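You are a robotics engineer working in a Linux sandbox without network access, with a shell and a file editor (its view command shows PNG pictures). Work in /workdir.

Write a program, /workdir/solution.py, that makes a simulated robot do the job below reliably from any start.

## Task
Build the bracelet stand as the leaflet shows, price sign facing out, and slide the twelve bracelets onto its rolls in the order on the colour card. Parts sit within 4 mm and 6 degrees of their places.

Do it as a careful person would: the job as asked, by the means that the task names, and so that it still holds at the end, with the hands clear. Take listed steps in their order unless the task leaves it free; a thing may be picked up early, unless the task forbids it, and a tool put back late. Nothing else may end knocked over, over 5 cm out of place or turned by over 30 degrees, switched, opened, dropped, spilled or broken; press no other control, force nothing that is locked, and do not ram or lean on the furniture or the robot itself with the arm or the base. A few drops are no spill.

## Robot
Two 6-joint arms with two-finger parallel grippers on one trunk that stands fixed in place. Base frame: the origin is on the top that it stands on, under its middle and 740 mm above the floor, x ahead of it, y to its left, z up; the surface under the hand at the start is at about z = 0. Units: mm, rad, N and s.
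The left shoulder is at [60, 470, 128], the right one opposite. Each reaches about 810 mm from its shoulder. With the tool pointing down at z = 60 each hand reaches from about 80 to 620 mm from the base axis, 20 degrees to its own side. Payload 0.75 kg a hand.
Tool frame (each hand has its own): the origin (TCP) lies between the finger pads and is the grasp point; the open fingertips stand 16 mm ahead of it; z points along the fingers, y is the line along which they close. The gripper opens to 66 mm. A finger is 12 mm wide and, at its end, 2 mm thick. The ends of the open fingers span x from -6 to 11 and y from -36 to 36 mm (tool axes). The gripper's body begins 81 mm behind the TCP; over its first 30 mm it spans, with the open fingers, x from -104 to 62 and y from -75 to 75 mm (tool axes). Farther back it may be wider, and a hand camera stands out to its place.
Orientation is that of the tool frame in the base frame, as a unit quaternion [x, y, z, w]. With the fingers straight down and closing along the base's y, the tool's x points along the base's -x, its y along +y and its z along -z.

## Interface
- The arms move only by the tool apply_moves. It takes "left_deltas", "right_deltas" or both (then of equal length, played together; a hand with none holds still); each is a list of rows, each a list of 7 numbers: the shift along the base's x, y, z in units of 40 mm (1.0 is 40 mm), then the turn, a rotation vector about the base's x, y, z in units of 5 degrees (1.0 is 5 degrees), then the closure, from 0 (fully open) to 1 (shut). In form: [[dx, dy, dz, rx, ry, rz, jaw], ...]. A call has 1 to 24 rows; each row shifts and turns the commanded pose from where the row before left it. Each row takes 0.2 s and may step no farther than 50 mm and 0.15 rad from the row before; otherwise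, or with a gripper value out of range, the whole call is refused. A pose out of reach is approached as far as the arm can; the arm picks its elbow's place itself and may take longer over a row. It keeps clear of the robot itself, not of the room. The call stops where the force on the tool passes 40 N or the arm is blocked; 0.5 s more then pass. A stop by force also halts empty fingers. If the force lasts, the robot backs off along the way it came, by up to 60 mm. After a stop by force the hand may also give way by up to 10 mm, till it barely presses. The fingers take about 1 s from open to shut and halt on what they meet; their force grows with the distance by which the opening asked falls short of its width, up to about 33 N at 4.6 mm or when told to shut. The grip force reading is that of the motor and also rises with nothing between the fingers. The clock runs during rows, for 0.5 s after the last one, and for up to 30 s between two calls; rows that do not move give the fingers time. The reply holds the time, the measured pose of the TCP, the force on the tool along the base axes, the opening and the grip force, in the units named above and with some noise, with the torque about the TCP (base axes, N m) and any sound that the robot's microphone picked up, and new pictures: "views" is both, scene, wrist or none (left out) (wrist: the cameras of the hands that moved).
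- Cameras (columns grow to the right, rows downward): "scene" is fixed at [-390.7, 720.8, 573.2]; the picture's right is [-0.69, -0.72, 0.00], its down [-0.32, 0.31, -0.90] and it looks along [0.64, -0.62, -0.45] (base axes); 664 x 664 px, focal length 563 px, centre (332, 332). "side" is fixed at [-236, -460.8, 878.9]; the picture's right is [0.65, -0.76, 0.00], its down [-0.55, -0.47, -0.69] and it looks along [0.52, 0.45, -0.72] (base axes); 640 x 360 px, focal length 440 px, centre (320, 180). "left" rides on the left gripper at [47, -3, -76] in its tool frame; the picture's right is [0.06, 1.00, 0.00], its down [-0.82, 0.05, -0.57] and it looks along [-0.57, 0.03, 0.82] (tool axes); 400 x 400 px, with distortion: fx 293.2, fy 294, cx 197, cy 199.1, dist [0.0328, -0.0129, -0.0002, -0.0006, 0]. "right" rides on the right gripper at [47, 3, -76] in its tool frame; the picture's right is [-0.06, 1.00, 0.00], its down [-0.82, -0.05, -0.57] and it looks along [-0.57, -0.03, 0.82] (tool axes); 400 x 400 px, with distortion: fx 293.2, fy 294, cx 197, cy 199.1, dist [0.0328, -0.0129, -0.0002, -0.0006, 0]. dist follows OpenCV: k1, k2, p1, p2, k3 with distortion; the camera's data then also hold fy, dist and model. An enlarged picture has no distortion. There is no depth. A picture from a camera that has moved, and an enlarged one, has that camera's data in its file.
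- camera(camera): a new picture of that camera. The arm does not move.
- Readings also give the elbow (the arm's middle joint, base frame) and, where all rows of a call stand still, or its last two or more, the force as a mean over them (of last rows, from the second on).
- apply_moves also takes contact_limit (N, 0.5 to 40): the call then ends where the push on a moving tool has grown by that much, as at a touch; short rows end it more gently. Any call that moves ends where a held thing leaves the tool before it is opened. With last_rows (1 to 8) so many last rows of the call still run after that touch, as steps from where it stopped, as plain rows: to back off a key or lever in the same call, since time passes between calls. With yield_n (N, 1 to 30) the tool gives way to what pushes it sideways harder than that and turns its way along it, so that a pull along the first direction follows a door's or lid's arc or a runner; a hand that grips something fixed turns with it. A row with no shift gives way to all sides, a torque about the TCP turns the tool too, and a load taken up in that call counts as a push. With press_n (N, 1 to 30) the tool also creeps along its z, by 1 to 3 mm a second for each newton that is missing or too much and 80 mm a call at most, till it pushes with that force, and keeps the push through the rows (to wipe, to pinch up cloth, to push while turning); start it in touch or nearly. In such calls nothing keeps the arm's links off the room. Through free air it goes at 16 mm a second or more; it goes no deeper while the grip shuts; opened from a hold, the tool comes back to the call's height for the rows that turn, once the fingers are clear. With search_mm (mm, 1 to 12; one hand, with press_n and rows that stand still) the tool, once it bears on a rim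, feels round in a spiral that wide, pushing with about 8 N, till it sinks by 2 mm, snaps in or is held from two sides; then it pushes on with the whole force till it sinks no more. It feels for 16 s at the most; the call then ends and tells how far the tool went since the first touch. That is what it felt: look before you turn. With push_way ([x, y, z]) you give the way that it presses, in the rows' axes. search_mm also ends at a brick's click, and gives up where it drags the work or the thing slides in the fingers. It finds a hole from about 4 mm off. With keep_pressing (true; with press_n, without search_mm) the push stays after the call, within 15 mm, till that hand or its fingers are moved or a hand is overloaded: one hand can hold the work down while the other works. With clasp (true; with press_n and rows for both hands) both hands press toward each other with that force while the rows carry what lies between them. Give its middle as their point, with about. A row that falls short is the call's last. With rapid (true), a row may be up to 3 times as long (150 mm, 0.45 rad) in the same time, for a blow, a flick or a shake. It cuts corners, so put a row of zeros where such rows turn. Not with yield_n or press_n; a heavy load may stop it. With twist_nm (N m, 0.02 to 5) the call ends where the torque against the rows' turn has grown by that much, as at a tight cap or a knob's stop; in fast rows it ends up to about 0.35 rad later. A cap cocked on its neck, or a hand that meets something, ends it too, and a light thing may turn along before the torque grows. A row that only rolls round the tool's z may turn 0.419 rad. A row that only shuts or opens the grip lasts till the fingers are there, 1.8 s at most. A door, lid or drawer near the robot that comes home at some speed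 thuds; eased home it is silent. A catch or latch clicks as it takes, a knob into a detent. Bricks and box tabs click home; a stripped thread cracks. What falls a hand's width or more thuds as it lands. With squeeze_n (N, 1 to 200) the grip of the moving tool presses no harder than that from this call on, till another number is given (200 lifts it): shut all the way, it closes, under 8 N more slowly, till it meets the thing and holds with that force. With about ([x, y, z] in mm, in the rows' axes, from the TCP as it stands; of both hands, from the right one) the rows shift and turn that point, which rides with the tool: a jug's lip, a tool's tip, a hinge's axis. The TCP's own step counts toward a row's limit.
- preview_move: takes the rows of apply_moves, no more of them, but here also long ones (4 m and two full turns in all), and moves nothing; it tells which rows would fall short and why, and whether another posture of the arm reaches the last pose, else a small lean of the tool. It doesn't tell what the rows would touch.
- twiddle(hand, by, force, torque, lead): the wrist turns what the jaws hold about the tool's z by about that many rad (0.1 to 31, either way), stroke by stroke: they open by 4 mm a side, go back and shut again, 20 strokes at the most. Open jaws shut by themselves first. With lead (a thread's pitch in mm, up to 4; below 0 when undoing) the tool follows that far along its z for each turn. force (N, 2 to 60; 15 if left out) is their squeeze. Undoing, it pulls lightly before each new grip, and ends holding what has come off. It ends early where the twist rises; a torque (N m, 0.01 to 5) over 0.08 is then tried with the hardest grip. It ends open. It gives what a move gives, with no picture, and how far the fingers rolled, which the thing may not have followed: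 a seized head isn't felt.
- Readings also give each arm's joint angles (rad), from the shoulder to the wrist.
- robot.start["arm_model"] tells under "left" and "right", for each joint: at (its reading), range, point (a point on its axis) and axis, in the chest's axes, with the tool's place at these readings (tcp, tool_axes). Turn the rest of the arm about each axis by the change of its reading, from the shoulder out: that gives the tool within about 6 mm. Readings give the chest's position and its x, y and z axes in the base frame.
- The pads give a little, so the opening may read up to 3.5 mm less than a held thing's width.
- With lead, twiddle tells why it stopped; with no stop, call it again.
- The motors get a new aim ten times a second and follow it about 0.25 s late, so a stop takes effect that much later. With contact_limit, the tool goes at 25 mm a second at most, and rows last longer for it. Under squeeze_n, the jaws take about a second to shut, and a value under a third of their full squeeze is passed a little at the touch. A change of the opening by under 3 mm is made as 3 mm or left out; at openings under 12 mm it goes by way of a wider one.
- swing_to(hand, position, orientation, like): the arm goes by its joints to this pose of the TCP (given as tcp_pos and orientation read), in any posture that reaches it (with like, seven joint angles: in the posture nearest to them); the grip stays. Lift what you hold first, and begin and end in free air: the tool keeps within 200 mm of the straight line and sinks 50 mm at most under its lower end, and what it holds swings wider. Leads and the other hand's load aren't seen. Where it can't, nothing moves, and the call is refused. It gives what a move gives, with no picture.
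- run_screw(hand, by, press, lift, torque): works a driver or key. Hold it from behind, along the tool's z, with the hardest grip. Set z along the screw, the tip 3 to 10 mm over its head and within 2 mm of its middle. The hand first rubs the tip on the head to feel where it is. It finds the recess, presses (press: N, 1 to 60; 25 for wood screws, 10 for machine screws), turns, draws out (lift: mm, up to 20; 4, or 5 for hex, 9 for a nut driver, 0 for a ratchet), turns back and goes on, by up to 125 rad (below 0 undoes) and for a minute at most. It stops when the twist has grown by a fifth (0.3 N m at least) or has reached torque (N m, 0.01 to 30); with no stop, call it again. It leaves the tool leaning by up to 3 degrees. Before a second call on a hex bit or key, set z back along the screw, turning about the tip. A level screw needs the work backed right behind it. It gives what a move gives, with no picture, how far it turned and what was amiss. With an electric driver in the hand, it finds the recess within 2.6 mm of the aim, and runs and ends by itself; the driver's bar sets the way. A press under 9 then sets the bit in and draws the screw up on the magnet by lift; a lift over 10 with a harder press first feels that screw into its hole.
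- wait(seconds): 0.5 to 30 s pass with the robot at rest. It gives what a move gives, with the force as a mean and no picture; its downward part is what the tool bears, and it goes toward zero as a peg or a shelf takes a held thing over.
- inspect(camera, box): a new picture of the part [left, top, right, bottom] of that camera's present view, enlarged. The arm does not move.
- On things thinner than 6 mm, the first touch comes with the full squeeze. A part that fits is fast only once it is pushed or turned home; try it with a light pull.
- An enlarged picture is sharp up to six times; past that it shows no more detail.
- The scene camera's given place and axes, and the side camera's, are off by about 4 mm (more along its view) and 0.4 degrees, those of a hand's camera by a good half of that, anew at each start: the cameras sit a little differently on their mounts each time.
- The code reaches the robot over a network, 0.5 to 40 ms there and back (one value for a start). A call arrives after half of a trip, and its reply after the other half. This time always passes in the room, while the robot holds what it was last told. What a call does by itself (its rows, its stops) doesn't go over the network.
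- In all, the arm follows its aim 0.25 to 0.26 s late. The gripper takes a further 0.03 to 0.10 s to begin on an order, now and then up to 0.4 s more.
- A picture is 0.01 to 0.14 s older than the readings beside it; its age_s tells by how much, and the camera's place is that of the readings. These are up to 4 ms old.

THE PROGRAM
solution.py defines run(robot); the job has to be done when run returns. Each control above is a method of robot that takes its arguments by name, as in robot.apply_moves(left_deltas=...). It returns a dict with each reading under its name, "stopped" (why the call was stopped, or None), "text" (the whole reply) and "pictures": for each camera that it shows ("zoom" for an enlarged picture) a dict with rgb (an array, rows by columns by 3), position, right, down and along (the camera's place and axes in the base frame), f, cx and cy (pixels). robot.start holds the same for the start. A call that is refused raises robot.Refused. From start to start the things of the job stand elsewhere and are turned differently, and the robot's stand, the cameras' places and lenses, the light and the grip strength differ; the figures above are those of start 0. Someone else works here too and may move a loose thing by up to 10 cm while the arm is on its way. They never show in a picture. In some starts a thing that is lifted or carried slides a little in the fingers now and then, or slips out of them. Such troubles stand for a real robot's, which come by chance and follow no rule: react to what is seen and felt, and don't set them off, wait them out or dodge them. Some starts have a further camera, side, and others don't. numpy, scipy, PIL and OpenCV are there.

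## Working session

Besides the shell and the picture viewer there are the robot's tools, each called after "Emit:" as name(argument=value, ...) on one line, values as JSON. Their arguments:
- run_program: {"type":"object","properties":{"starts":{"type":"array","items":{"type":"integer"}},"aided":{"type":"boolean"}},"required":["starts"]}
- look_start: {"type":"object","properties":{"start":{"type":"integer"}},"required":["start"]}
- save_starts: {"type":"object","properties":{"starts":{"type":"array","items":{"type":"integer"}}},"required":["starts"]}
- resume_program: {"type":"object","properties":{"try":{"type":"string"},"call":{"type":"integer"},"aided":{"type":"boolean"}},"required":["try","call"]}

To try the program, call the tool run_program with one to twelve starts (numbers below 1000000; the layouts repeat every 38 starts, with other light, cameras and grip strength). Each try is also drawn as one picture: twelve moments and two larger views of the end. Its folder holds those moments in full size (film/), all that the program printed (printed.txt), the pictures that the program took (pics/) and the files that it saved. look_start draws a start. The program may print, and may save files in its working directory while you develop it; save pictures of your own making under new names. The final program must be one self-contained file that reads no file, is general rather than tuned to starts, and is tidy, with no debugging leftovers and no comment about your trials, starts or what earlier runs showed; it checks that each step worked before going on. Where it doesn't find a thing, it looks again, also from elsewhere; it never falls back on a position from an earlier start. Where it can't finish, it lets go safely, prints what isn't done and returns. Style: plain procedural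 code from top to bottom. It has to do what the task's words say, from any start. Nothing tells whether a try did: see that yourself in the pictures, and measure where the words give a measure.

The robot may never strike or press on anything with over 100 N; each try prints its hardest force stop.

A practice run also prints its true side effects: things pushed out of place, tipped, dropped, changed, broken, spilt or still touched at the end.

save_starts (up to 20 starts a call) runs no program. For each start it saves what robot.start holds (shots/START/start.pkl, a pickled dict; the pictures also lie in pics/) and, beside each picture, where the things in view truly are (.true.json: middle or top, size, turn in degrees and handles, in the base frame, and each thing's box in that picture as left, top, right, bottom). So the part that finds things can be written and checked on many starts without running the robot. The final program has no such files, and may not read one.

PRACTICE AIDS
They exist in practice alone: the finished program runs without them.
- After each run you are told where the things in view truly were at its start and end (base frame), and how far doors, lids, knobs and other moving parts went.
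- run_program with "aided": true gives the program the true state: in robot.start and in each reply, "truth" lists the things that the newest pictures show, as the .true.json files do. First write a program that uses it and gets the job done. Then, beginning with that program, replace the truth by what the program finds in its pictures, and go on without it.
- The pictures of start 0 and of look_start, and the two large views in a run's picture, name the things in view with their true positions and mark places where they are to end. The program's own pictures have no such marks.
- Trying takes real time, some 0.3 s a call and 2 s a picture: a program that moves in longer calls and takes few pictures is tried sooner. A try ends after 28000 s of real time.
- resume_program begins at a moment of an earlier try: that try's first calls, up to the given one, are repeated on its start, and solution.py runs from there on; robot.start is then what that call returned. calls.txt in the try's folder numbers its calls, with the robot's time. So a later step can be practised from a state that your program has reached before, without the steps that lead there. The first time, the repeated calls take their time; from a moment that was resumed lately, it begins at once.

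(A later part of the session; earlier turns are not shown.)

```bash
cd /workdir; sed -n 531,1040p solution.py
```

```text
TABLE_LOW, TABLE_HIGH = np.array([-30, -640]), np.array([720, 640])
SPOTS = 70
# Places on the table beside a rack, which must not be pale.
BESIDE_RACK = np.array([(x, y, -7) for x in range(-90, 91, 20) for y in (-50, 50)])


def paint_spots(kind, colour):
    """Points scattered through a thing, by the paint that shows there."""
    sizes = np.array([np.dot(half, np.roll(half, 1)) for _, _, half, _ in PARTS[kind]]) ** 0.5
    spots = {}
    for (_, centre, half, name), count in zip(PARTS[kind], SPOTS * sizes / sizes.sum()):
        cloud = centre + RANDOM.uniform(-1, 1, (900, 3)) * (np.array(half) - 0.8)
        cloud = cloud[distance_to({'kind': kind, 'pose': np.eye(4)}, cloud) < -0.7][:int(count) + 1]
        spots[name or colour] = np.vstack([spots.get(name or colour, np.zeros((0, 3))), cloud])
    return dict(spots, bare=BESIDE_RACK) if kind == 'rack' else spots


def evidence(picture, name, known, slack=5):
    """For each pixel: 1 if it shows a paint that no known thing accounts for, -1 if another, 0 if unsure."""
    layer = cv2.blur(2 * cv2.dilate(paint(picture, name), np.ones((slack, slack), np.uint8)) - 1, (slack, slack))
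    covered, owned = np.zeros((2,) + layer.shape, np.uint8)
    for thing in known:
        for form, centre, half, _ in PARTS[thing['kind']]:
            pixels, depth = project(picture, apply(thing['pose'], corners_of(form, centre, half)))
            if (depth > 40).sum() > 3:
                hull = cv2.convexHull(pixels[depth > 40].astype(np.int32))
                mask = covered if name in COLOURS and name != thing['colour'] and thing['kind'] not in ('card', 'leaflet') else owned
                cv2.fillConvexPoly(mask, hull, 1)
                cv2.polylines(mask, [hull], True, 1, 2 * slack if mask is owned else 1)
    for pixel, depth, radius in zip(*project(picture, picture['balls'][0]), picture['balls'][1]):
        if depth > 40:
            cv2.circle(owned, tuple(int(v) for v in pixel), int((radius + 5) * picture['f'] / depth), 1, -1)
    return np.where(covered, layer.clip(0), layer).clip(max=name != 'bare') * (picture['free'] & (owned == 0))


def paint_scores(poses, spots, pictures, layers):
    """For each picture and pose, from -1 to 1, how well the spots fall on their paints."""
    points = {name: apply(poses, cloud).astype(np.float32) for name, cloud in spots.items()}
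    return np.array([sum(pixel_values(layer[name], project(picture, points[name])[0]).sum(-1) for name in spots)
                     for picture, layer in zip(pictures, layers)]) / SPOTS


def on_table(places, rest):
    """Poses from rows of x, y and heading."""
    return frame(places * (1, 1, 0), places * (0, 0, 1)) @ rest


def place_of(pose, rest=np.eye(4)):
    """x, y and heading of a pose that rests on the table."""
    flat = pose[:3, :3] @ rest[:3, :3].T
    return np.r_[pose[:2, 3], np.arctan2(flat[1, 0] - flat[0, 1], flat[0, 0] + flat[1, 1])]


def likely_places(kind, rest, spots, pictures, layers):
    """A few distinct places where a resting thing would cover its paints best."""
    size, main = radius_of(kind), max(spots, key=lambda name: len(spots[name]))
    seeds = [np.zeros((0, 2))]
    for picture, layer in zip(pictures, layers):
        pixels, eye = np.argwhere(layer[main] > 0.6)[:, ::-1], picture['pose'][:3, 3]
        rays = np.c_[(pixels - picture['centre']) / picture['f'], np.ones(len(pixels))] @ picture['pose'][:3, :3].T
        seeds.append((eye + rays * (rest[2, 3] - eye[2]) / np.minimum(rays[:, 2:], -0.01))[:, :2])
    seeds = np.vstack(seeds)
    seeds = np.unique((seeds[((seeds > TABLE_LOW) & (seeds < TABLE_HIGH)).all(1)] / 5).round(), axis=0) * 5
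    if len(seeds) < 5:
        return []

    def score(places):
        facing = np.where(np.sin(places[..., 2]) < -0.6, 0, 9) if kind == 'card' else 0
        return paint_scores(on_table(places, rest), spots, pictures, layers).sum(0) - facing

    count = int(np.clip(12 * len(seeds), 1000, 5000))
    places = np.c_[RANDOM.choice(seeds, count) + RANDOM.normal(0, size / 2.5, (count, 2)), RANDOM.uniform(-np.pi, np.pi, count)]
    scores = score(places)
    for keep, scatter in ((24, 0.2), (16, 0.12), (8, 0.08), (5, 0.05), (4, 0.03), (3, 0.015)):
        places = distinct(places[np.argsort(-scores)], size, keep)
        tries = places + RANDOM.normal(0, scatter, (36, len(places), 3)) * (size, size, 1.5)
        tries[0], tries[1] = places, places + (0, 0, np.pi)
        scores = score(tries)
        places, scores = tries[scores.argmax(0), np.arange(len(places))], scores.max(0)
    return [on_table(place, rest) for place, value in zip(places, scores) if value > max(0.3, 0.7 * scores.max())]


def distinct(places, size, count):
    kept = []
    while len(places) and len(kept) < count:
        kept.append(places[0])
        places = places[(norm(places[:, :2] - places[0, :2], axis=1) > size / 3) | (np.cos(places[:, 2] - places[0, 2]) < 0.85)]
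    return np.array(kept)


def find(kind, pictures, colour=None, known=None, spread=(4, 4, 3, 1, 1, 5), level=True):
    """The pose of a thing on the table that is not among the known ones, or None."""
    spots, known = paint_spots(kind, colour), THINGS if known is None else known
    layers = [{name: evidence(picture, name, known) for name in spots} for picture in pictures]
    best, best_score = None, 0
    for rest in RESTS.get(kind, []):
        for pose in likely_places(kind, rest, spots, pictures, layers):
            if any((twin['kind'], twin['colour']) == (kind, colour) and norm((twin['pose'] - pose)[:3, 3]) < 25 for twin in known):
                continue
            scores = paint_scores(pose, spots, pictures, layers)
            clearest = np.argmax(scores / np.sqrt([norm(picture['pose'][:3, 3] - pose[:3, 3]) for picture in pictures]))
            motion, share, _ = align([{'kind': kind, 'colour': colour, 'pose': pose}], [pictures[clearest]], spread, known)
            if share > 0.55 and scores[clearest] > 0.3 and scores.sum() * share ** 2 > best_score:
                best, best_score = motion @ pose, scores.sum() * share ** 2
                if level:
                    eye = pictures[clearest]['pose'][:3, 3]
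                    best[:3, 3] += (best[:3, 3] - eye) * (rest[2, 3] - best[2, 3]) / (best[2, 3] - eye[2])
                    best = on_table(place_of(best, rest), rest)
    return best


def find_holder(pictures):
    """The pose of the holder with the posts in it, turned so that oak shows where the tall post ends."""
    pose = find('full holder', pictures)
    if pose is not None:
        ways = pose @ turn(Z, np.array([0, np.pi]))
        ends = apply(ways, IN_HOLDER['tall post'] + RANDOM.uniform((-4, -4, 25), (4, 4, 75), (30, 3)))
        votes = [sum((pixel_values(paint(picture, 'oak'), project(picture, end)[0]) - 0.6) @ in_sight(picture, end, [])
                     for picture in pictures) for end in ends]
        return ways[np.argmax(votes)]


def find_leaflet(pictures):
    """The leaflet's pose: where a long strip of the table is hidden by paper, with none before or beside it."""
    def grid(xs, ys):
        return np.stack(np.meshgrid(xs, ys, 0., indexing='ij'), -1)[:, :, 0]

    cells, window = grid(np.arange(300, 800, 5), np.arange(-800, 800, 5)), grid(*[np.arange(-290, 291, 5)] * 2)
    votes = np.array([pixel_values(evidence(picture, 'pale', THINGS), project(picture, cells)[0]) for picture in pictures])
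    paper, best = votes.sum(0) / (np.abs(votes).sum(0) + 1), (0.7, None)
    for heading in np.arange(-120, -59, 1.5) * DEG:
        x, y, _ = np.moveaxis(apply(turn(Z, -heading), window), -1, 0)
        strip = (np.abs(x) < 210) & (np.abs(y + 44) < 30)
        beside = (np.abs(x) < 260) & (np.abs(y + 64) < 50) & ~strip
        scores = cv2.filter2D(paper, -1, strip / strip.sum() - beside / beside.sum(), borderType=cv2.BORDER_CONSTANT)
        if scores.max() > best[0]:
            best = scores.max(), on_table(cells.reshape(-1, 3)[scores.argmax()] + heading * Z, RESTS['leaflet'][0])
    if best[1] is not None:
        return align([{'kind': 'sheet', 'colour': None, 'pose': best[1]}], pictures, (10, 10, 1, 0.3, 0.3, 1.5))[0] @ best[1]


# ---------------------------------------------------------------- calibration

def calibrate_mount(hand, pictures):
    """Finds where the camera sits on the hand from where the open fingers show."""
    spread = np.array([3, 2, 3.5, 1e-4, 1e-4, 1e-4])
    for narrowing in (1, 0.2):
        found = []
        for picture in pictures:
            view = dict(picture, pose=CAMERA_MOUNT[hand], free=np.pad(np.ones_like(picture['free'])[4:-4, 4:-4], 4))
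            for side in (-1, 1):
                corners = finger_points(picture['gap'], side)
                points = np.linspace(corners[:-1], corners[1:], 22)[1:-1].reshape(-1, 3)
                ways = np.tile(unit(np.diff(corners, axis=0)), (20, 1))
                inside = pixel_values(view['free'], project(view, points)[0])
                contrast, jacobian, pitch, _, _ = edge_profiles(view, points[inside], ways[inside], np.zeros(3), spread * narrowing)
                found.append((contrast, jacobian, np.full(inside.sum(), pitch)))
        contrast, jacobian, pitch = (np.concatenate(column) for column in zip(*found))
        step = best_step(contrast / (contrast + 60), jacobian, spread * narrowing, (0, spread))
        step = polish(contrast, jacobian, pitch, step, (0, spread))[0]
        CAMERA_MOUNT[hand] = frame(-step[:3]) @ CAMERA_MOUNT[hand]


def sight_base(picture):
    """The base's pose as one picture has it, and by how much its openings favour it over the half-turned one."""
    if 'base' not in picture:
        picture['base'] = None, 0
        enough = (paint(picture, 'walnut') * picture['free']).sum() > 5000
        pose = find('base', [picture], known=[], spread=(8, 8, 15, 3, 3, 5), level=False) if enough else None
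        if pose is not None and in_sight(picture, apply(pose, corners_of(*PARTS['base'][0][:3])), []).mean() > 0.6:
            ways = [{'kind': 'base', 'colour': None, 'pose': pose @ turn(Z, angle)} for angle in (0, np.pi)]
            fits = [align([way], [picture], (3, 3, 5, 1.5, 1.5, 1.5), []) for way in ways]
            k = int(fits[1][1] > fits[0][1])
            if fits[k][1] > 0.7:
                picture['base'] = inv(picture['pose']) @ fits[k][0] @ ways[k]['pose'], fits[k][1] - fits[1 - k][1]
    return picture['base']


def calibrate_joints(pictures):
    """Finds the errors of the joint readings that make all views of the base agree. Gives the base's pose."""
    sightings = [picture for picture in pictures if sight_base(picture)[1] > 0.05]
    if not sightings:
        return None
    start = np.array([place_of(picture['pose'] @ picture['base'][0]) for picture in sightings])
    start = start[np.argmax(np.cos(start[:, 2] - start[:, 2:]) @ [picture['base'][1] for picture in sightings])]
    sightings = [picture for picture in sightings if np.cos(place_of(picture['pose'] @ picture['base'][0])[2] - start[2]) > 0.8]

    def misfit(values):
        pose = on_table(start + values[:3] * (1, 1, DEG), RESTS['base'][0])
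        errors = dict(zip(HANDS, values[3:].reshape(2, 6) * DEG))
        seen = np.array([forward(picture['hand'], picture['joints'] + errors[picture['hand']])
                         @ CAMERA_MOUNT[picture['hand']] @ picture['base'][0] for picture in sightings])
        return np.r_[(difference(pose, seen) / np.repeat([1.5, 0.45 * DEG], 3)).ravel(), values[3:] / np.tile(np.repeat([1, 3], 3), 2)]

    values = least_squares(misfit, np.zeros(15), loss='soft_l1', max_nfev=25, ftol=1e-4).x
    JOINT_ERROR.update(zip(HANDS, values[3:].reshape(2, 6) * DEG))
    for picture in pictures:
        picture['pose'] = forward(picture['hand'], picture['joints'] + JOINT_ERROR[picture['hand']]) @ CAMERA_MOUNT[picture['hand']]
    return on_table(start + values[:3] * (1, 1, DEG), RESTS['base'][0])


# ---------------------------------------------------------------- moving

WALL, SIDE_WALLS = 690, 660
LIMITS = {'floor': 0, 'wall': WALL}


def call(control, **arguments):
    try:
        reply = getattr(ROBOT, control)(**arguments)
    except ROBOT.Refused as refusal:
        raise Setback('a call was refused: %s' % refusal)
    READINGS.update({name: value for name, value in reply.items() if name.startswith(HANDS)})
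    for thing in THINGS:
        if thing['hand']:
            thing['pose'] = tool_pose(thing['hand']) @ thing['grip']
    return reply


def held_by(hand):
    return next((thing for thing in THINGS if thing['hand'] == hand), None)


def clearance(hand, q, in_hand, things, mind_other=True):
    """For each row of joint angles, the least distance of the arm from things, table, wall and other arm."""
    centres, radii = arm_balls(hand, q, in_hand)
    x, y, z = np.moveaxis(centres, -1, 0)
    room = np.min([z - LIMITS['floor'], LIMITS['wall'] - x, SIDE_WALLS - np.abs(y)], 0) - radii
    for thing in things:
        near = ((centres - thing['pose'][:3, 3]) ** 2).sum(-1) < (radius_of(thing['kind']) + radii + 30) ** 2
        if near.any():
            room[near] = np.minimum(room[near], distance_to(thing, centres[near]) - np.broadcast_to(radii, near.shape)[near])
    if mind_other:
        theirs, their_radii = present_balls(other(hand))
        mine, big = radii > 9, their_radii > 9
        apart = cdist(centres[:, mine].reshape(-1, 3), theirs[big]) - their_radii[big]
        room[:, mine] = np.minimum(room[:, mine], apart.min(1).reshape(len(q), -1) - radii[mine] - 15)
    return room.min(1).clip(max=30)


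def carried_balls(hand):
    """The gripper's balls and points on what it holds."""
    balls, thing = hand_balls(gap(hand)), held_by(hand)
    for form, centre, half, _ in PARTS[thing['kind']] if thing else ():
        corners = corners_of(form, centre, half)
        points = apply(thing['grip'], np.vstack([corners, (corners + np.roll(corners, 1, 0)) / 2, (corners + centre) / 2]))
        balls = np.vstack([balls, np.c_[points, np.zeros(len(points))]])
    return balls


def leg(hand, start, end, pace=1.0):
    """Joint angles for each row of a move that is straight in the joints and eases in and out."""
    poses = forward(hand, np.linspace(start, end, 21))
    steps = difference(poses[:-1], poses[1:])
    longest = max(norm(steps[:, :3], axis=1).max() / 44, norm(steps[:, 3:], axis=1).max() / 0.13)
    share = np.linspace(0, 1, int(20 * longest * 1.35 / pace) + 2)[1:]
    return start + np.outer(share - 0.35 * np.sin(2 * np.pi * share) / (2 * np.pi), end - start)


def route(hand, goal, margin=22):
    """A path in joint angles that keeps clear of everything, or None. Trees of free legs grow from both ends."""
    balls, things = carried_balls(hand), all_but(held_by(hand))
    ends = np.array([joints(hand), goal])
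    tools, tight = forward(hand, ends), clearance(hand, ends, balls, things)

    def is_clear(a, b):
        path = np.vstack([a, leg(hand, a, b, 0.4)])
        away = cdist(forward(hand, path)[:, :3, 3], tools[:, :3, 3]) + 30 * cdist(path, ends)
        return (clearance(hand, path, balls, things) >= np.minimum((tight - 2 + 0.15 * away).min(1), margin)).all()

    trees = [[[end]] for end in ends]
    for attempt in range(500):
        own, far = trees[attempt % 2], trees[1 - attempt % 2]
        branch = own[-1 if attempt < 10 else RANDOM.integers(len(own))]
        if attempt > 0:
            shift = 50 * Z if attempt < 10 else RANDOM.normal(30 * Z, 50)
            step = inverse(hand, frame(shift) @ forward(hand, branch[-1]))
            if attempt >= 10 and attempt % 3 or joint_room(step) < 0 or np.abs(step - branch[-1]).max() > 0.8:
                step = branch[-1] + RANDOM.uniform(0, 0.6) * (HOME[hand] - branch[-1]) + RANDOM.normal(0, 0.15, 6)
            if joint_room(step) < 0 or not is_clear(branch[-1], step):
                continue
            branch = branch + [step]
            own.append(branch)
        nearest = min(far, key=lambda twig: norm(twig[-1] - branch[-1]) - 0.1 * len(twig))
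        if is_clear(branch[-1], nearest[-1]):
            stops, legs = (branch + nearest[::-1])[::-1 if attempt % 2 else 1], []
            while len(stops) > 1:
                k = next(k for k in range(len(stops) - 1, 0, -1) if k == 1 or is_clear(stops[0], stops[k]))
                legs.append(leg(hand, stops[0], stops[k]))
                stops = stops[k:]
            return np.vstack(legs)
    return None


def play(paths, rest=0, in_touch=False, **options):
    """Sends the hands along paths of joint angles; tells whether they got to the end.

    In free air the rows count from where a hand is read to be, in touch from where it was last aimed.
    Each joint is aimed against its sag, and ahead by its trail for as long as it moves.
    """
    rows, count = {}, max(len(path) + 2 * bool(len(path)) for path in paths.values()) + rest
    for hand, path in paths.items():
        stops = np.vstack([AIM[hand] if in_touch else joints(hand), np.reshape(path, (-1, 6))])
        AIM[hand] = stops[-1] if len(path) else AIM.get(hand)
        load, moving = loads(hand, stops), np.clip(np.diff(stops, axis=0, prepend=stops[:1]) / 0.0007, -1, 1)
        stops = stops - SAG * load - JOINT_ERROR[hand]
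        aims = stops + (TRAIL + TRAIL_UNDER_LOAD * np.abs(load)) * moving
        poses = forward(hand, np.vstack([aims, aims[-1], [stops[-1]] * count])[:count + 1])
        steps = difference(poses[:-1], poses[1:]) / np.repeat([40, 5 * DEG], 3)
        rows[hand + '_deltas'] = np.c_[steps.round(6), np.full(count, JAW[hand])].tolist()
    for first in range(0, count, 24):
        reply = call('apply_moves', **{name: part[first:first + 24] for name, part in rows.items()}, **options)
        if reply['stopped']:
            AIM.update({hand: joints(hand) for hand in paths})
            return False
    return True


def travel(hand, goal):
    """Moves an arm through free air."""
    for margin in (22, 13):
        path = route(hand, goal, margin)
        if path is not None:
            return follow(hand, path)
    raise Setback('no free way for the %s arm' % hand)


def follow(hand, path):
    if not play({hand: path}):
        raise Setback('the %s arm was stopped on its way' % hand)


def straight(hand, start, goals, speed):
    """Joint angles for each row of a move of the tool along straight lines; speed is in mm a row."""
    poses = [forward(hand, start)]
    for goal in goals:
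        step = difference(poses[-1], goal)
        count = int(max(norm(step[:3]) / speed, norm(step[3:]) / min(0.06, speed / 150))) + 1
        poses += list(motion_about(poses[-1][:3, 3], np.outer(np.arange(1, count + 1) / count, step)) @ poses[-1])
    path = inverse(hand, np.array(poses))
    if joint_room(path[1:]).min() < -0.14 or np.abs(np.diff(path, axis=0)).max() > 1:
        raise Setback('the %s arm cannot reach' % hand)
    return path[1:]


def move(hand, *goals, speed=20, in_touch=False, **options):
    path = straight(hand, AIM[hand] if in_touch else joints(hand), goals, speed)
    if not play({hand: path}, in_touch=in_touch, **options):
        raise Setback('the %s hand was stopped' % hand)


def ease(hand):
    """Takes the push off a hand that was aimed beyond what it touches."""
    move(hand, tool_pose(hand), speed=8, in_touch=True)


def settle(hand, goal, way, tolerance):
    """Brings the tool to a pose with every joint arriving as it will go on when the tool moves along way."""
    q = inverse(hand, goal)
    run_up = 0.006 * np.sign(inverse(hand, frame(10 * way) @ goal) - q)
    for _ in range(5):
        play({hand: [q - run_up, q - run_up, q - run_up / 2, q]})
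        miss = difference(tool_pose(hand), goal)
        if norm(np.cross(miss[:3], way)) + 0.15 * abs(miss[:3] @ way) + 40 * norm(miss[3:]) < tolerance:
            return


def set_jaw(hand, opening, **options):
    JAW[hand] = float(np.clip(1 - opening / 66, 0, 1))
    if opening == 0 or abs(gap(hand) - opening) > 2:
        play({hand: []}, rest=4, **options)


def view_from(hand, camera):
    """What is needed to tell which points a hand's camera would show from a pose."""
    view = {'pose': camera, 'f': 293, 'centre': np.array([198, 199]), 'hand': hand, 'gap': gap(hand),
            'rgb': np.empty((400, 400, 0)), 'balls': present_balls(other(hand))}
    return dict(view, free=free_pixels(view))


def look(hand, points=None):
    """A picture from a hand's camera; with points, an enlarged one of the part that holds them."""
    if points is None:
        return develop(hand, call('camera', camera=hand)['pictures'][hand])
    pixels = project(view_from(hand, tool_pose(hand) @ CAMERA_MOUNT[hand]), points)[0].clip(0, 399)
    half = int(np.clip(np.ptp(pixels, axis=0).max() / 2 + 15, 50, 199))
    left, top = (np.clip((pixels.min(0) + pixels.max(0)) / 2, half, 399 - half) - half).astype(int).tolist()
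    return develop(hand, call('inspect', camera=hand, box=[left, top, left + 2 * half, top + 2 * half])['pictures']['zoom'])


def camera_poses(target, distance, heading, pitch, roll):
    """Poses of a camera that looks at a target; pitch counts down from level, and roll 0 has the sky at the bottom."""
    heading, pitch, roll, distance = np.broadcast_arrays(heading, pitch, roll, distance)
    return (frame(target) @ turn(Z, heading) @ turn(Y, 90 * DEG + pitch) @ turn(Z, 90 * DEG + roll)
            @ frame(-np.multiply.outer(distance, Z)))


def survey_joints(hand, bearing, out, pitch, height):
    """The posture in which the camera hangs at a height, out from the shoulder, and looks outward and down."""
    heading = bearing * DEG * (1 if hand == 'right' else -1)
    tool = turn(Z, heading) @ turn(Y, (125 + pitch) * DEG)
    place = SHOULDER[hand] * (1, 1, 0) + (out * np.cos(heading), out * np.sin(heading), height)
    return inverse(hand, frame(place) @ tool @ frame(-CAMERA_MOUNT[hand][:3, 3]))


HOME = {hand: survey_joints(hand, 0, 190, 62, 380) for hand in HANDS}


def go_home(hand):
    if np.abs(joints(hand) - HOME[hand]).max() > 0.15:
        travel(hand, HOME[hand])


def viewpoints(hand, target, distances, pitches):
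    """Postures, clear of everything, from which the camera has a target in the free half of its view."""
    grid = np.meshgrid(distances, np.arange(0, 360, 20) * DEG, np.array(pitches) * DEG, np.arange(0, 360, 45) * DEG)
    cameras = camera_poses(target, *[axis.ravel() for axis in grid]) @ turn(X, -10 * DEG)
    q = inverse(hand, cameras @ inv(CAMERA_MOUNT[hand]))
    able = (joint_room(q) > 0.1) & (np.abs(q[:, 3]) < 2)
    q, cameras = q[able], cameras[able]
    clear = clearance(hand, q, carried_balls(hand), all_but(held_by(hand))) > 24 if len(q) else []
    return q[clear], cameras[clear]


# ---------------------------------------------------------------- getting to know the table

# Bearing toward the middle, distance out, pitch and height of the views over the table.
SURVEYS = ([(68, 250, 72, 350), (48, 170, 72, 350), (20, 170, 72, 350), (-12, 170, 72, 350),
            (-3, 340, 62, 350), (22, 340, 62, 350), (45, 340, 62, 350)],
           [(58, 330, 76, 340), (85, 230, 72, 350), (35, 140, 78, 330), (0, 140, 78, 330), (-22, 170, 72, 350),
            (8, 410, 70, 350), (34, 410, 70, 350)])
STOCK = ([('card', None), ('leaflet', None), ('full holder', None)] + [('roll', None), ('rack', None)] * 2
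         + [('bracelet', colour) for colour in COLOURS] * 2 + [('sign', None)])


def survey(views):
    """Pictures of the table from both hands, high above everything on it."""
    pictures = []
    for hand in HANDS if len(THINGS) > 3 else ():
        go_home(hand)
        set_jaw(hand, 66)
    for view in views:
        play({hand: leg(hand, joints(hand), survey_joints(hand, *view)) for hand in HANDS})
        pictures += [look(hand) for hand in HANDS]
    play({hand: leg(hand, joints(hand), HOME[hand]) for hand in HANDS})
    return pictures


def base_views(hand, centre, count):
    """Pictures of the base from postures that differ as much as they can."""
    postures, pictures = viewpoints(hand, centre, (290, 380), (45, 60, 75, 88))[0], []
    chosen = [HOME[hand]]
    for _ in range(min(count, len(postures))):
        chosen.append(postures[cdist(postures, chosen, 'seuclidean', V=[0.3, 0.5, 0.5, 1, 0.5, 3]).min(1).argmax()])
    for q in sorted(chosen[1:], key=lambda q: q[5]):
        if route(hand, q) is not None:
            travel(hand, q)
            pictures.append(look(hand))
    go_home(hand)
    return pictures


def get_bearings():
    """Calibrates cameras and arms, and finds the base. Gives the pictures taken."""
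    add_thing('trunk', LYING)
    for hand in HANDS:
        add_thing('foot', frame(SHOULDER[hand] * (1, 1, 0) + 55 * Z) @ LYING)
    play({hand: leg(hand, joints(hand), joints(hand) + (0, -0.2, 0.05, 0, 0, 0)) for hand in HANDS})
    pictures = survey(SURVEYS[0])
    for hand in HANDS:
        own = [picture for picture in pictures if picture['hand'] == hand]
        measure_table_tint(hand, own)
        calibrate_mount(hand, own[:4])
    for picture in pictures:
        picture['pose'] = forward(picture['hand'], picture['joints']) @ CAMERA_MOUNT[picture['hand']]
        picture['free'] = free_pixels(picture)
    pose = calibrate_joints(pictures)
    if pose is None:
        pictures += survey(SURVEYS[1])
        pose = calibrate_joints(pictures)
    if pose is None:
        raise Setback('the base was not found')
    LIMITS.update(floor=175, wall=620)
    for hand in HANDS:
        pictures += base_views(hand, pose[:3, 3], 6)
    LIMITS.update(floor=0, wall=WALL)
    add_thing('base', calibrate_joints(pictures))
    return pictures


def take_stock(pictures, wanted):
    """Finds the wanted things on the table, and looks again from elsewhere for those that it misses."""
    missing = list(wanted)
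    for views in ((), SURVEYS[1], SURVEYS[0]):
        pictures += survey(views)
        for kind, colour in list(missing):
            finder = {'leaflet': find_leaflet, 'full holder': find_holder}.get(kind)
            pose = finder(pictures) if finder else find(kind, pictures, colour)
            if pose is not None:
                missing.remove((kind, colour))
                for part, place in IN_HOLDER.items() if kind == 'full holder' else [(kind, (0, 0, 0))]:
                    add_thing(part, pose @ frame(place), colour)
        if all(kind == 'rack' for kind, _ in missing):
            return
    print('Not found:', ', '.join(name_of({'kind': kind, 'colour': colour}) for kind, colour in missing))


# ---------------------------------------------------------------- choosing a grasp

STAND_OFF = 60
```

```bash
cd /workdir; sed -n 1041,1540p solution.py
```

```text
LIFT = 45 * Z


def grasp(point, closing, pointing, tilt, depth, width, dislike=0.0):
    """A way to hold a thing: the tool's pose in the thing's frame, tilted about the line of closing."""
    pose = frame(point)
    pose[:3, :3] = np.c_[np.cross(closing, pointing), closing, pointing]
    return {'pose': pose @ turn(Y, tilt * DEG) @ frame((-2.5, 0, -depth)), 'width': width, 'dislike': dislike}


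def post_grasps(heights):
    return [grasp(height * Z, Y, -Z, tilt, 4, 22, abs(abs(tilt) - 35) / 40 + rank * 0.3)
            for rank, height in enumerate(heights) for tilt in (0, 20, -20, 35, -35, 50, -50, 65, -65, 80, -80)]


GRASPS = {
    'short post': post_grasps((5, 18)),
    'tall post': post_grasps((5, 30, 55)),
    'roll': [grasp(2 * Z, Y, -Z, tilt, 4, 42, abs(tilt) / 45) for tilt in range(-45, 46, 15)]
    + [grasp(x * X, (0, np.cos(spin), np.sin(spin)), (0, np.sin(spin), -np.cos(spin)), tilt, 8, 36, 2 + abs(tilt) / 200)
       for x in (-30, 30) for tilt in (-45, -25, 0, 25, 45) for spin in np.arange(16) * 22.5 * DEG],
    'bracelet': [grasp(3.5 * np.cos(tilt * DEG) * X, Y, -X, tilt, 9, 56, abs(abs(tilt) - 25) / 45 + (0 < tilt < 50) * 1.5)
                 for tilt in range(-90, 91, 15)]
    + [grasp(4 * X + 26.5 * Y, Y, -X, tilt, 10, 3, 4) for tilt in (-40, -20, 0, 20, 40)],
    'sign': [grasp(14 * Z, side * X, -Z, tilt, 11, 60, abs(tilt) / 90 + 0.6 * (side > 0))
             for side in (-1, 1) for tilt in range(-60, 61, 10)]
    + [grasp(12 * Z, side * Y, -Z, tilt, 8, 16, 1.3) for side in (-1, 1) for tilt in range(-60, 61, 15)],
}
# The turns after which a thing looks and fits as before.
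QUARTERS = turn(Z, np.arange(4) * 90 * DEG)
SPINS = turn(X, np.arange(24) * 15 * DEG)
SYMMETRY = {'short post': QUARTERS, 'tall post': QUARTERS, 'roll': QUARTERS[::2], 'sign': QUARTERS[:1],
            'bracelet': np.concatenate([SPINS, QUARTERS[2] @ SPINS])}


def opening_for(width):
    return min(66, width + 20)


def padded_balls(opening):
    """The gripper's balls, grown by how far each strays when the hand is tilted to right what it holds."""
    balls = hand_balls(opening)
    balls[:, 3] += 0.06 * (norm(balls[:, :3], axis=1) - 40).clip(0)
    return balls


def effort(hand, tools, width, carry, things, leeway=0):
    """How awkward it is to grip or let go at tool poses; the load comes or goes along carry.

    A leeway of 1 uses up the margins that a plan keeps for a thing that lies a little off in the hand.
    """
    cost = np.full(len(tools), np.inf)
    shares = np.array([0, 0.25, 0.6, 1])[:, None, None]
    empty, loaded = (inverse(hand, ways) for ways in (tools @ frame(-STAND_OFF * shares * Z), frame(shares * carry) @ tools))
    both = np.concatenate([empty, loaded])
    room = joint_room(both).min(0)
    able = (room > -0.08 * leeway) & (np.ptp(both, axis=0).max(1) < 1.3)
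    if able.any():
        clear = np.minimum(*[clearance(hand, q[:, able].reshape(-1, 6), padded_balls(opening), things, False).reshape(4, -1).min(0)
                             for q, opening in ((empty, opening_for(width)), (loaded, width + 4))])
        q = empty[0, able]
        cost[able] = (np.where(clear > 0.5 - 2 * leeway, 4 / (clear.clip(0.5) + 1), np.inf) + 5 * (0.45 - room[able]).clip(0)
                      + 0.15 * np.abs(q[:, 3]) + 0.1 * np.abs(q[:, 5]))
    return cost


def fits(kind, option):
    """Whether nothing but the pads touches a thing that is held in this way."""
    balls = hand_balls(option['width'] + 4)
    return (distance_to({'kind': kind, 'pose': inv(option['pose'])}, balls[:, :3]) > balls[:, 3]).all()


def best_grasp(hand, thing, lift, place, carry, leeway):
    """The cheapest way for a hand to take a thing and bring it to a place: its cost and the grasp."""
    turns, best = SYMMETRY[thing['kind']], (np.inf, None)
    others = all_but(thing, held_by(hand))
    for option in sorted(GRASPS[thing['kind']], key=lambda option: option['dislike']):
        if option['dislike'] > best[0] or not fits(thing['kind'], option):
            continue
        tools = thing['pose'] @ turns @ option['pose']
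        taking = effort(hand, tools, option['width'], lift, others, leeway)
        taking += sum(1.5 * (norm(difference(tool, tools)[:, 3:], axis=1) < 0.5) for tool in thing['failed grasps'])
        cost = option['dislike'] + taking.min()
        if cost < best[0]:
            cost += effort(hand, place @ turns @ option['pose'], option['width'], carry, others).min()
        if cost < best[0]:
            best = cost, dict(option, pose=turns[taking.argmin()] @ option['pose'])
    return best


# ---------------------------------------------------------------- keeping track of things

ON_TABLE = (10, 10, 1, 0.5, 0.5, 5)
LEAST_PAINT = {'holder': 0, 'sign': 0.25, 'bracelet': 0.3}
# What tells a thing's sides apart: the turns that leave its outline as it is, points on its mark and beside
# it, the way they face, and the logarithm of their ratio of brightness from which on the mark counts as seen.
MARKS = {'sign': (np.array([np.eye(4), *turn(np.eye(3), np.pi)]),
                  [(x, -8, z) for x in range(-24, 25, 4) for z in range(3, 20, 3)],
                  [(x, -8, -z) for x in range(-24, 25, 4) for z in range(6, 20, 3)], -Y, 0.52),
         'roll': (turn(X, np.arange(4) * 90 * DEG), [(x, y, -21) for x in (-4, 0, 4) for y in (-4, 0, 4)],
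                  [(x, y, -21) for x in (-4, 0, 4) for y in (-14, 14)], -Z, -0.35)}


def the(kind):
    for thing in THINGS:
        if thing['kind'] == kind:
            return thing
    raise Setback('the %s was not found' % kind)


def framework():
    """The posts and rolls that have been fitted."""
    return [thing for thing in THINGS if thing['fitted'] and thing['kind'] != 'bracelet']


def name_of(thing):
    return ' '.join(filter(None, (thing['colour'], thing['kind'])))


def points_in(thing):
    spots = paint_spots(thing['kind'], thing['colour'])
    return apply(thing['pose'], np.vstack([cloud for name, cloud in spots.items() if name != 'bare']))


def set_pose(thing, pose):
    for part in THINGS:
        if part['on'] is thing or part['fitted'] and thing['kind'] == 'base':
            part['pose'] = pose @ inv(thing['pose']) @ part['pose']
    thing['pose'] = pose
    if thing['hand']:
        thing['grip'] = inv(tool_pose(thing['hand'])) @ pose


def painted_pose(thing, pictures, axes, spread):
    """The pose at which a thing covers its paint best; it may be off by a spread along and about some axes."""
    spots = paint_spots(thing['kind'], thing['colour'])
    layers = [{name: evidence(picture, name, [near for near in all_but(thing) if name in paints_of(near)]) for name in spots}
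              for picture in pictures]
    spread, step = np.array(spread), np.zeros(6)
    for narrowing in (1, 0.3):
        steps = step + RANDOM.normal(0, narrowing * spread, (1500, 6))
        poses = axes @ frame(steps[:, :3], steps[:, 3:]) @ inv(axes) @ thing['pose']
        best = np.argmax(paint_scores(poses, spots, pictures, layers).mean(0) - 0.01 * norm(steps / spread, axis=1))
        step = steps[best]
    return poses[best]


def between_pads(thing, pose):
    """Whether a held thing would still be at both fingers, were it at a pose."""
    pads = [[(2.5, side * thing['width'] / 2, z) for z in (-8, 0, 8, 15)] for side in (-1, 1)]
    return distance_to(dict(thing, pose=pose), apply(tool_pose(thing['hand']), pads)).min(1).max() < 10


def refit(thing, pictures, spread, guesses=()):
    """Corrects a thing's pose if the pictures show its edges and its paint near it, or near one of the guesses."""
    best, others = (0, None, None), all_but(thing)
    for guess in guesses or [thing['pose']]:
        motion, share, doubt = align([dict(thing, pose=guess)], pictures, spread, others)
        points, values = points_in(dict(thing, pose=motion @ guess)), [0]
        for picture in pictures:
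            own = np.max([paint(picture, name) for name in paints_of(thing)], 0)
            values += list(pixel_values(own, project(picture, points)[0])[in_sight(picture, points, others)])
        painted = np.mean(values) >= LEAST_PAINT.get(thing['kind'], 0.45) * (1 if share < 0.8 else 0.4)
        if share > 0.6 and painted and (not thing['hand'] or between_pads(thing, motion @ guess)):
            score = share + 0.3 * np.mean(values) + 0.04 * (guess is thing['pose'])
            best = max(best, (score, motion @ guess, doubt), key=lambda fit: fit[0])
    if best[1] is not None:
        set_pose(thing, best[1])
        thing['doubt'] = best[2]
    return best[1] is not None


def refit_held(thing, pictures):
    """Refits a thing that may have slid between the pads. A post is too slim to show its heading, but lies flat on them."""
    slid = painted_pose(thing, pictures, tool_pose(thing['hand']), (20, 2, 20, 0.02, 0.25, 0.02))
    shown = refit(thing, pictures, (6, 6, 6, 5, 5, 4), [thing['pose'], slid])
    if 'post' in thing['kind']:
        closing = np.arctan2(thing['grip'][1, 1], thing['grip'][1, 0])
        set_pose(thing, thing['pose'] @ turn(Z, (closing + np.pi / 4) % (np.pi / 2) - np.pi / 4))
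    return shown


def steady(picture, things):
    """The picture with its camera's pose corrected so that it shows the things where they are known to be."""
    fits = []
    for reach in (3, 2, 8, 5, 12):
        fits.append(align(things, [picture], np.minimum(reach * np.repeat([1, 0.35], 3), (12, 12, 12, 1.5, 1.5, 4)), all_but(*things)))
        if fits[-1][1] > 0.89:
            break
    motion, share, doubt = max(fits, key=lambda fit: fit[1])
    if share < 0.62:
        return None
    return dict(picture, pose=inv(motion) @ picture['pose'], doubt=doubt + 5 * max(0.84 - share, 0))


def sight_held(thing, landmarks, *spreads):
    """Measures a held thing against landmarks with the hand's own camera. Tells whether both show well."""
    hand = thing['hand']
    picture = steady(look(hand), landmarks)
    if picture is None or picture['doubt'] > 1.5:
        return False
    set_pose(thing, picture['pose'] @ inv(thing['eye']) @ thing['grip'])
    thing['eye'] = inv(tool_pose(hand)) @ picture['pose']
    in_view = in_sight(picture, points_in(thing), all_but(thing)).mean() > 0.15
    shown = in_view and any(refit(thing, [picture], np.full(6, spread)) for spread in spreads)
    return shown and picture['doubt'] < 1


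def mark_votes(thing, pictures):
    """For each side that could bear a thing's mark: above 0 if the pictures show it there, below 0 if they show none."""
    turns, mark, beside, facing, contrast = MARKS[thing['kind']]
    votes = np.zeros(len(turns))
    for k, pose in enumerate(thing['pose'] @ turns):
        for picture in pictures:
            points = [apply(pose, cloud) for cloud in (mark, beside)]
            seen = [in_sight(picture, cloud, all_but(thing)) for cloud in points]
            if unit(picture['pose'][:3, 3] - pose[:3, 3]) @ pose[:3, :3] @ facing > 0.25 and min(map(np.mean, seen)) > 0.4:
                light = [np.percentile(pixel_values(picture['rgb'][..., 1], project(picture, cloud[shown])[0]), 30) + 5
                         for cloud, shown in zip(points, seen)]
                votes[k] += np.clip(np.log(light[0] / light[1]) / contrast - 1, -1, 1)
    return votes


def orient(thing, votes):
    """Turns a thing's pose so that its mark is on the likeliest side."""
    poses = thing['pose'] @ MARKS[thing['kind']][0]
    set_pose(thing, poses[np.argmax(votes + 0.03 * poses[:, 2, 2])])


def view_things(hand, groups, distances, pitches, unlike=()):
    """Takes a hand's camera to where it sees most of each group of points; a group comes with the thing it lies in."""
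    if not held_by(hand) and gap(hand) < 30:
        set_jaw(hand, 66)
    target = np.mean([points.mean(0) for points, _ in groups], 0)
    q, cameras = viewpoints(hand, target, distances, pitches)
    cost = 0.06 * norm((q - joints(hand)) * (2, 2, 2, 1, 1, 0.7), axis=1) + norm(cameras[:, :3, 3] - target, axis=1) / 1500
    for picture in unlike:
        alike = unit(cameras[:, :3, 3] - target) @ unit(picture['pose'][:3, 3] - target)
        cost += np.interp(alike, (0.3, 0.8, 0.95), (0, 0.75, 3))
    view, ranked = view_from(hand, np.eye(4)), []
    for k in np.argsort(cost)[:150]:
        if len(ranked) < 4 or cost[k] < sorted(ranked)[3][0]:
            seen = [in_sight(dict(view, pose=cameras[k]), points, all_but(thing)).mean() for points, thing in groups]
            ranked.append((cost[k] + 1.5 * (1 - min(seen)) + 0.5 * (1 - np.mean(seen)), k))
    for _, k in sorted(ranked)[:4]:
        path = route(hand, q[k])
        if path is not None:
            return follow(hand, path)
    raise Setback('the %s hand finds no place to look from' % hand)


def free_hand(point):
    """The empty hand that is nearer to a point; the other one makes room."""
    hand = min(HANDS, key=lambda hand: norm(SHOULDER[hand] - point) + 1000 * (held_by(hand) is not None))
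    go_home(other(hand))
    return hand


def examine(thing):
    """Refits, from two sides, a thing that may have come to rest askew or end for end."""
    hand, pictures = free_hand(thing['pose'][:3, 3]), []
    for pitches in ((35, 50), (55, 70)):
        view_things(hand, [(points_in(thing), thing)], (230, 290), pitches, pictures)
        pictures.append(look(hand))
    guesses = [thing['pose'], painted_pose(thing, pictures, frame(thing['pose'][:3, 3]), (12, 12, 12, 0.25, 0.25, 0.1))]
    ends = turn(X, np.array([0, np.pi] if 'post' in thing['kind'] else [0]))
    refit(thing, pictures[-1:], (4, 4, 4, 4, 4, 4), [guess @ end for guess in guesses for end in ends])


def search(thing, guesses=()):
    """Finds a thing that has moved: at the guessed poses, around where it was, or anywhere on the table."""
    print('Looking for the', name_of(thing))
    around, pictures = thing['pose'][:3, 3] * (1, 1, 0) + RANDOM.normal(0, 45, (40, 3)) * (1, 1, 0) + 35 * Z, []
    hand = free_hand(around.mean(0))
    for attempt in range(5):
        if attempt < 3:
            view_things(hand, [(around, thing)], (300, 360), (50, 65, 80), pictures)
            pictures.append(look(hand))
        else:
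            pictures += survey(SURVEYS[attempt - 3])
        if len(guesses) and attempt < 2 and refit(thing, pictures[-1:], (5, 5, 5, 2, 2, 4), guesses):
            break
        if thing['kind'] == 'base':
            poses = [picture['pose'] @ picture['base'][0] for picture in pictures[-14:] if sight_base(picture)[1] > 0.05]
            pose = on_table(place_of(poses[0]), RESTS['base'][0]) if poses else None
        else:
            pose = find(thing['kind'], pictures, thing['colour'], all_but(thing))
        if pose is not None:
            set_pose(thing, pose)
            if thing['kind'] in PUT_DOWN:
                examine(thing)
            break
    else:
        raise Setback('the %s is nowhere to be seen' % name_of(thing))
    thing['lost'] = False


def locate(thing, hand):
    """Looks afresh at a loose thing and at what lies around it, from more sides if it has a mark to be found."""
    go_home(other(hand))
    pictures, votes = [], np.zeros(4)
    while len(pictures) < (3 if thing['kind'] in MARKS else 1) and votes.max() <= 0 and (votes < 0).sum() < 3:
        view_things(hand, [(points_in(thing), thing)], (230, 290), (40, 55) if thing['kind'] in MARKS else (55, 70, 82), pictures)
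        picture = look(hand)
        pictures.append(picture)
        for near in all_but(thing) if len(pictures) == 1 else ():
            if near['kind'] in LOOSE and not near['fitted'] and distance_to(near, thing['pose'][None, :3, 3]) < 120:
                if in_sight(picture, points_in(near), all_but(near)).mean() > 0.6 and not refit(near, [picture], ON_TABLE):
                    pose = find(near['kind'], [picture], near['colour'], all_but(near))
                    near['pose'] = near['pose'] if pose is None else pose
        if not refit(thing, [picture], ON_TABLE):
            thing['lost'] = True
            raise Setback('the %s is not where it was' % name_of(thing))
        votes += mark_votes(thing, [picture]) if thing['kind'] in MARKS else 0
    if thing['kind'] in MARKS:
        orient(thing, votes)


def measure(hand, things):
    """Measures things on or over the base from two sides or more. Tells whether the pictures show them all."""
    base, taken, pictures, shown = the('base'), [], [], False
    landmarks = [base] + (framework() if things[-1]['kind'] == 'bracelet' else [])
    groups = [(points_in(thing), thing) for thing in things]
    groups.append((apply(base['pose'], RANDOM.uniform(-1, 1, (30, 3)) * (70, 105, 0) + 16 * Z), None))
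    while len(taken) < 5 and not (shown and things[-1]['doubt'] < 0.5):
        view_things(hand, groups, (220, 280, 360), (20, 32, 45, 58), taken)
        taken.append(look(hand, np.vstack([points for points, _ in groups])))
        picture = steady(taken[-1], landmarks)
        if picture and picture['doubt'] < 0.6 + 0.2 * len(taken):
            pictures.append(picture)
            shown = len(pictures) > 1 and all([refit_held(thing, pictures) if thing['hand']
                                               else refit(thing, pictures, (2, 2, 3, 1.5, 1.5, 3)) for thing in things])
    go_home(hand)
    if len(pictures) < 2:
        base['lost'] = True
        raise Setback('the base is not where it was')
    if shown and things[-1]['kind'] in MARKS:
        orient(things[-1], mark_votes(things[-1], pictures) + (0.85, 0, 0, 0))
    return shown


# ---------------------------------------------------------------- taking and letting go

SQUEEZE = {'bracelet': 14}
# Where a hand that is in among things has to go, in a straight line, before it can travel.
WAY_OUT = {}
# Room on the table that the base is going to need.
KEEP_FREE = []


def tool_for(thing, pose):
    """The pose of the tool at which the thing that it holds has a given pose."""
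    return pose @ inv(thing['grip'])


def take(hand, thing, option, lift):
    """Looks at a thing from close by, grips it and lifts it."""
    go_home(other(hand))
    set_jaw(hand, opening_for(option['width']))
    thing['failed grasps'].append(thing['pose'] @ option['pose'])
    travel(hand, inverse(hand, thing['pose'] @ option['pose'] @ frame(-STAND_OFF * Z)))
    picture, known = look(hand), thing['pose']
    shown = refit(thing, [picture], (4, 4, 3, 1, 1, 3))
    seen, thing['pose'] = thing['pose'], known
    if not shown or norm((seen - known)[:3, 3]) > 5 + 3 * len(thing['failed grasps']):
        raise Setback('the %s is not where it was' % name_of(thing))
    goal = seen @ option['pose']
    WAY_OUT[hand] = goal @ frame(-STAND_OFF * Z)
    move(hand, goal @ frame(-STAND_OFF / 2 * Z))
    if gap(hand) - option['width'] < 9:
        settle(hand, goal @ frame(-20 * Z), goal[:3, 2], 1.5)
    for stage, speed in ((goal @ frame(-5 * Z), 10), (goal, 5)):
        move(hand, stage, speed=speed)
        if norm(difference(tool_pose(hand), stage)[:3]) > 5 + len(thing['failed grasps']):
            raise Setback('the fingers do not get to the %s' % name_of(thing))
    set_jaw(hand, 0, squeeze_n=SQUEEZE.get(thing['kind'], 200))
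    if not max(option['width'] - 6, 0.5) < gap(hand) < option['width'] + 2.5:
        set_jaw(hand, opening_for(option['width']))
        raise Setback('the fingers did not close on the %s as they should' % name_of(thing))
    thing.update(hand=hand, fitted=False, on=None, width=gap(hand), grip=inv(tool_pose(hand)) @ seen, eye=CAMERA_MOUNT[hand])
    thing['failed grasps'].clear()
    WAY_OUT[hand] = frame(lift) @ tool_pose(hand)
    leave(hand)


def leave(hand):
    if hand in WAY_OUT:
        move(hand, WAY_OUT.pop(hand), speed=12)


def let_go(thing):
    hand = thing['hand']
    thing.update(hand=None, lost=True)
    set_jaw(hand, opening_for(thing['width']))
    WAY_OUT[hand] = tool_pose(hand) @ frame(-STAND_OFF * Z)
    leave(hand)


def recover():
    """Gets the hands out from among the things, and notes what they have lost."""
    for hand in HANDS:
        for action in (lambda: play({hand: []}, rest=4), lambda: leave(hand)):
            thing = held_by(hand)
            try:
                action()
            except Setback:
                pass
            if thing and gap(hand) < max(thing['width'] - 8, 0.5):
                print('The', name_of(thing), 'has slipped out.')
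                thing.update(hand=None, lost=True, pose=on_table(thing['pose'][:3, 3] * (1, 1, 0), RESTS[thing['kind']][0]))


def best_plan(things, lift, place, carry, leeway=0):
    """Cost, hand, thing and grasp for bringing one of the things to a place; each hand prefers its own side."""
    plans = []
    for hand in HANDS:
        for thing in things:
            cost, option = best_grasp(hand, thing, lift, place, carry, leeway)
            plans.append((min(cost, 99) + norm(thing['pose'][:3, 3] - SHOULDER[hand]) / 100, hand, thing, option))
    return min(plans, key=lambda plan: plan[0])


def free_spots(thing, rests):
    """Poses on the table, clear of all else, where a thing could be put down; the handier ones first."""
    places = RANDOM.uniform((110, -400, -np.pi), (520, 400, np.pi), (2500, 3))
    poses = on_table(places, rests[RANDOM.integers(len(rests), size=len(places))])
    points = apply(poses, np.vstack([corners_of(*part[:3]) for part in PARTS[thing['kind']]]))
    poses[:, 2, 3] -= points[..., 2].min(1).clip(min=0)
    room = np.min([distance_to(near, points * (1, 1, 0) + 10 * Z).min(1) for near in all_but(thing) + KEEP_FREE], 0)
    order = np.argsort(0.5 * np.abs(places[:, 1]) + 0.3 * norm(places[:, :2] - thing['pose'][:2, 3], axis=1) - 4 * room.clip(max=45))
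    return poses[order][room[order] > 18]


def put_down(thing, spot):
    """Lowers a held thing until the table bears it."""
    hand = thing['hand']
    spot = easiest(thing, spot, LIFT)
    WAY_OUT.pop(hand, None)
    travel(hand, inverse(hand, tool_for(thing, frame(LIFT) @ spot)))
    WAY_OUT[hand] = tool_pose(hand)
    for height in (20, 10, *range(7, -12, -2)):
        move(hand, tool_for(thing, frame(height * Z) @ spot), speed=8)
        if height < 10 and thing['pose'][2, 3] - spot[2, 3] - height > 2.5:
            break
    let_go(thing)
    thing.update(pose=spot, lost=False)


def easiest(thing, place, carry, leeway=1):
    """Of the poses in which a held thing fills a place, the one that suits the arm best."""
    ways = place @ SYMMETRY[thing['kind']]
    costs = effort(thing['hand'], tool_for(thing, ways), thing['width'], carry, all_but(thing), leeway)
    return ways[costs.argmin()] if costs.min() < np.inf else None


def shift(thing, lift, usable):
    """Puts a thing down at a free spot; usable tells whether it would do there, given a leeway."""
    print('Moving the', name_of(thing), 'to a handier spot.')
    home, hand = thing['pose'], thing['hand']
    for k, spot in enumerate(free_spots(thing, PUT_DOWN[thing['kind']])[:400]):
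        leeway = 0.8 * min(k // 60, 2)
        plan = None if hand else best_plan([thing], lift, spot, LIFT, leeway)
        if easiest(thing, spot, LIFT, leeway=0) is not None if hand else plan[3]:
            thing['pose'] = spot
            will_do = usable(leeway - 1.5)
            thing['pose'] = home
            if will_do:
                if not hand:
                    take(plan[1], thing, plan[3], lift)
                if easiest(thing, spot, LIFT) is not None:
                    return put_down(thing, spot)
                raise Setback('the %s lies badly in the hand' % name_of(thing))
    raise Setback('the %s is out of reach' % name_of(thing))


def persist(step, task, patience=7):
    """Repeats a step of a task, and starts afresh after each setback. Tells whether the task got done."""
    complaints = []
    for task['round'] in range(30):
        try:
            if the('base')['lost']:
                search(the('base'))
            if step(task):
                return True
        except (Setback, ValueError) as setback:
            print('Trying again:', setback)
            recover()
            complaints.append(str(setback))
            if complaints.count(complaints[-1]) > patience:
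                break
    return False


# ---------------------------------------------------------------- fitting the parts

DEPTH = 20
TENON = 17
PEGS = {'short post': np.array([11, 11, 51]), 'tall post': np.array([11, 11, 88.5]), 'sign': np.array([30, 8, 22.5])}
SOCKETS = {'short post': -35, 'tall post': 65, 'sign': -85}
CORNERS = np.array([(1, 1), (1, -1), (-1, 1), (-1, -1)])
```

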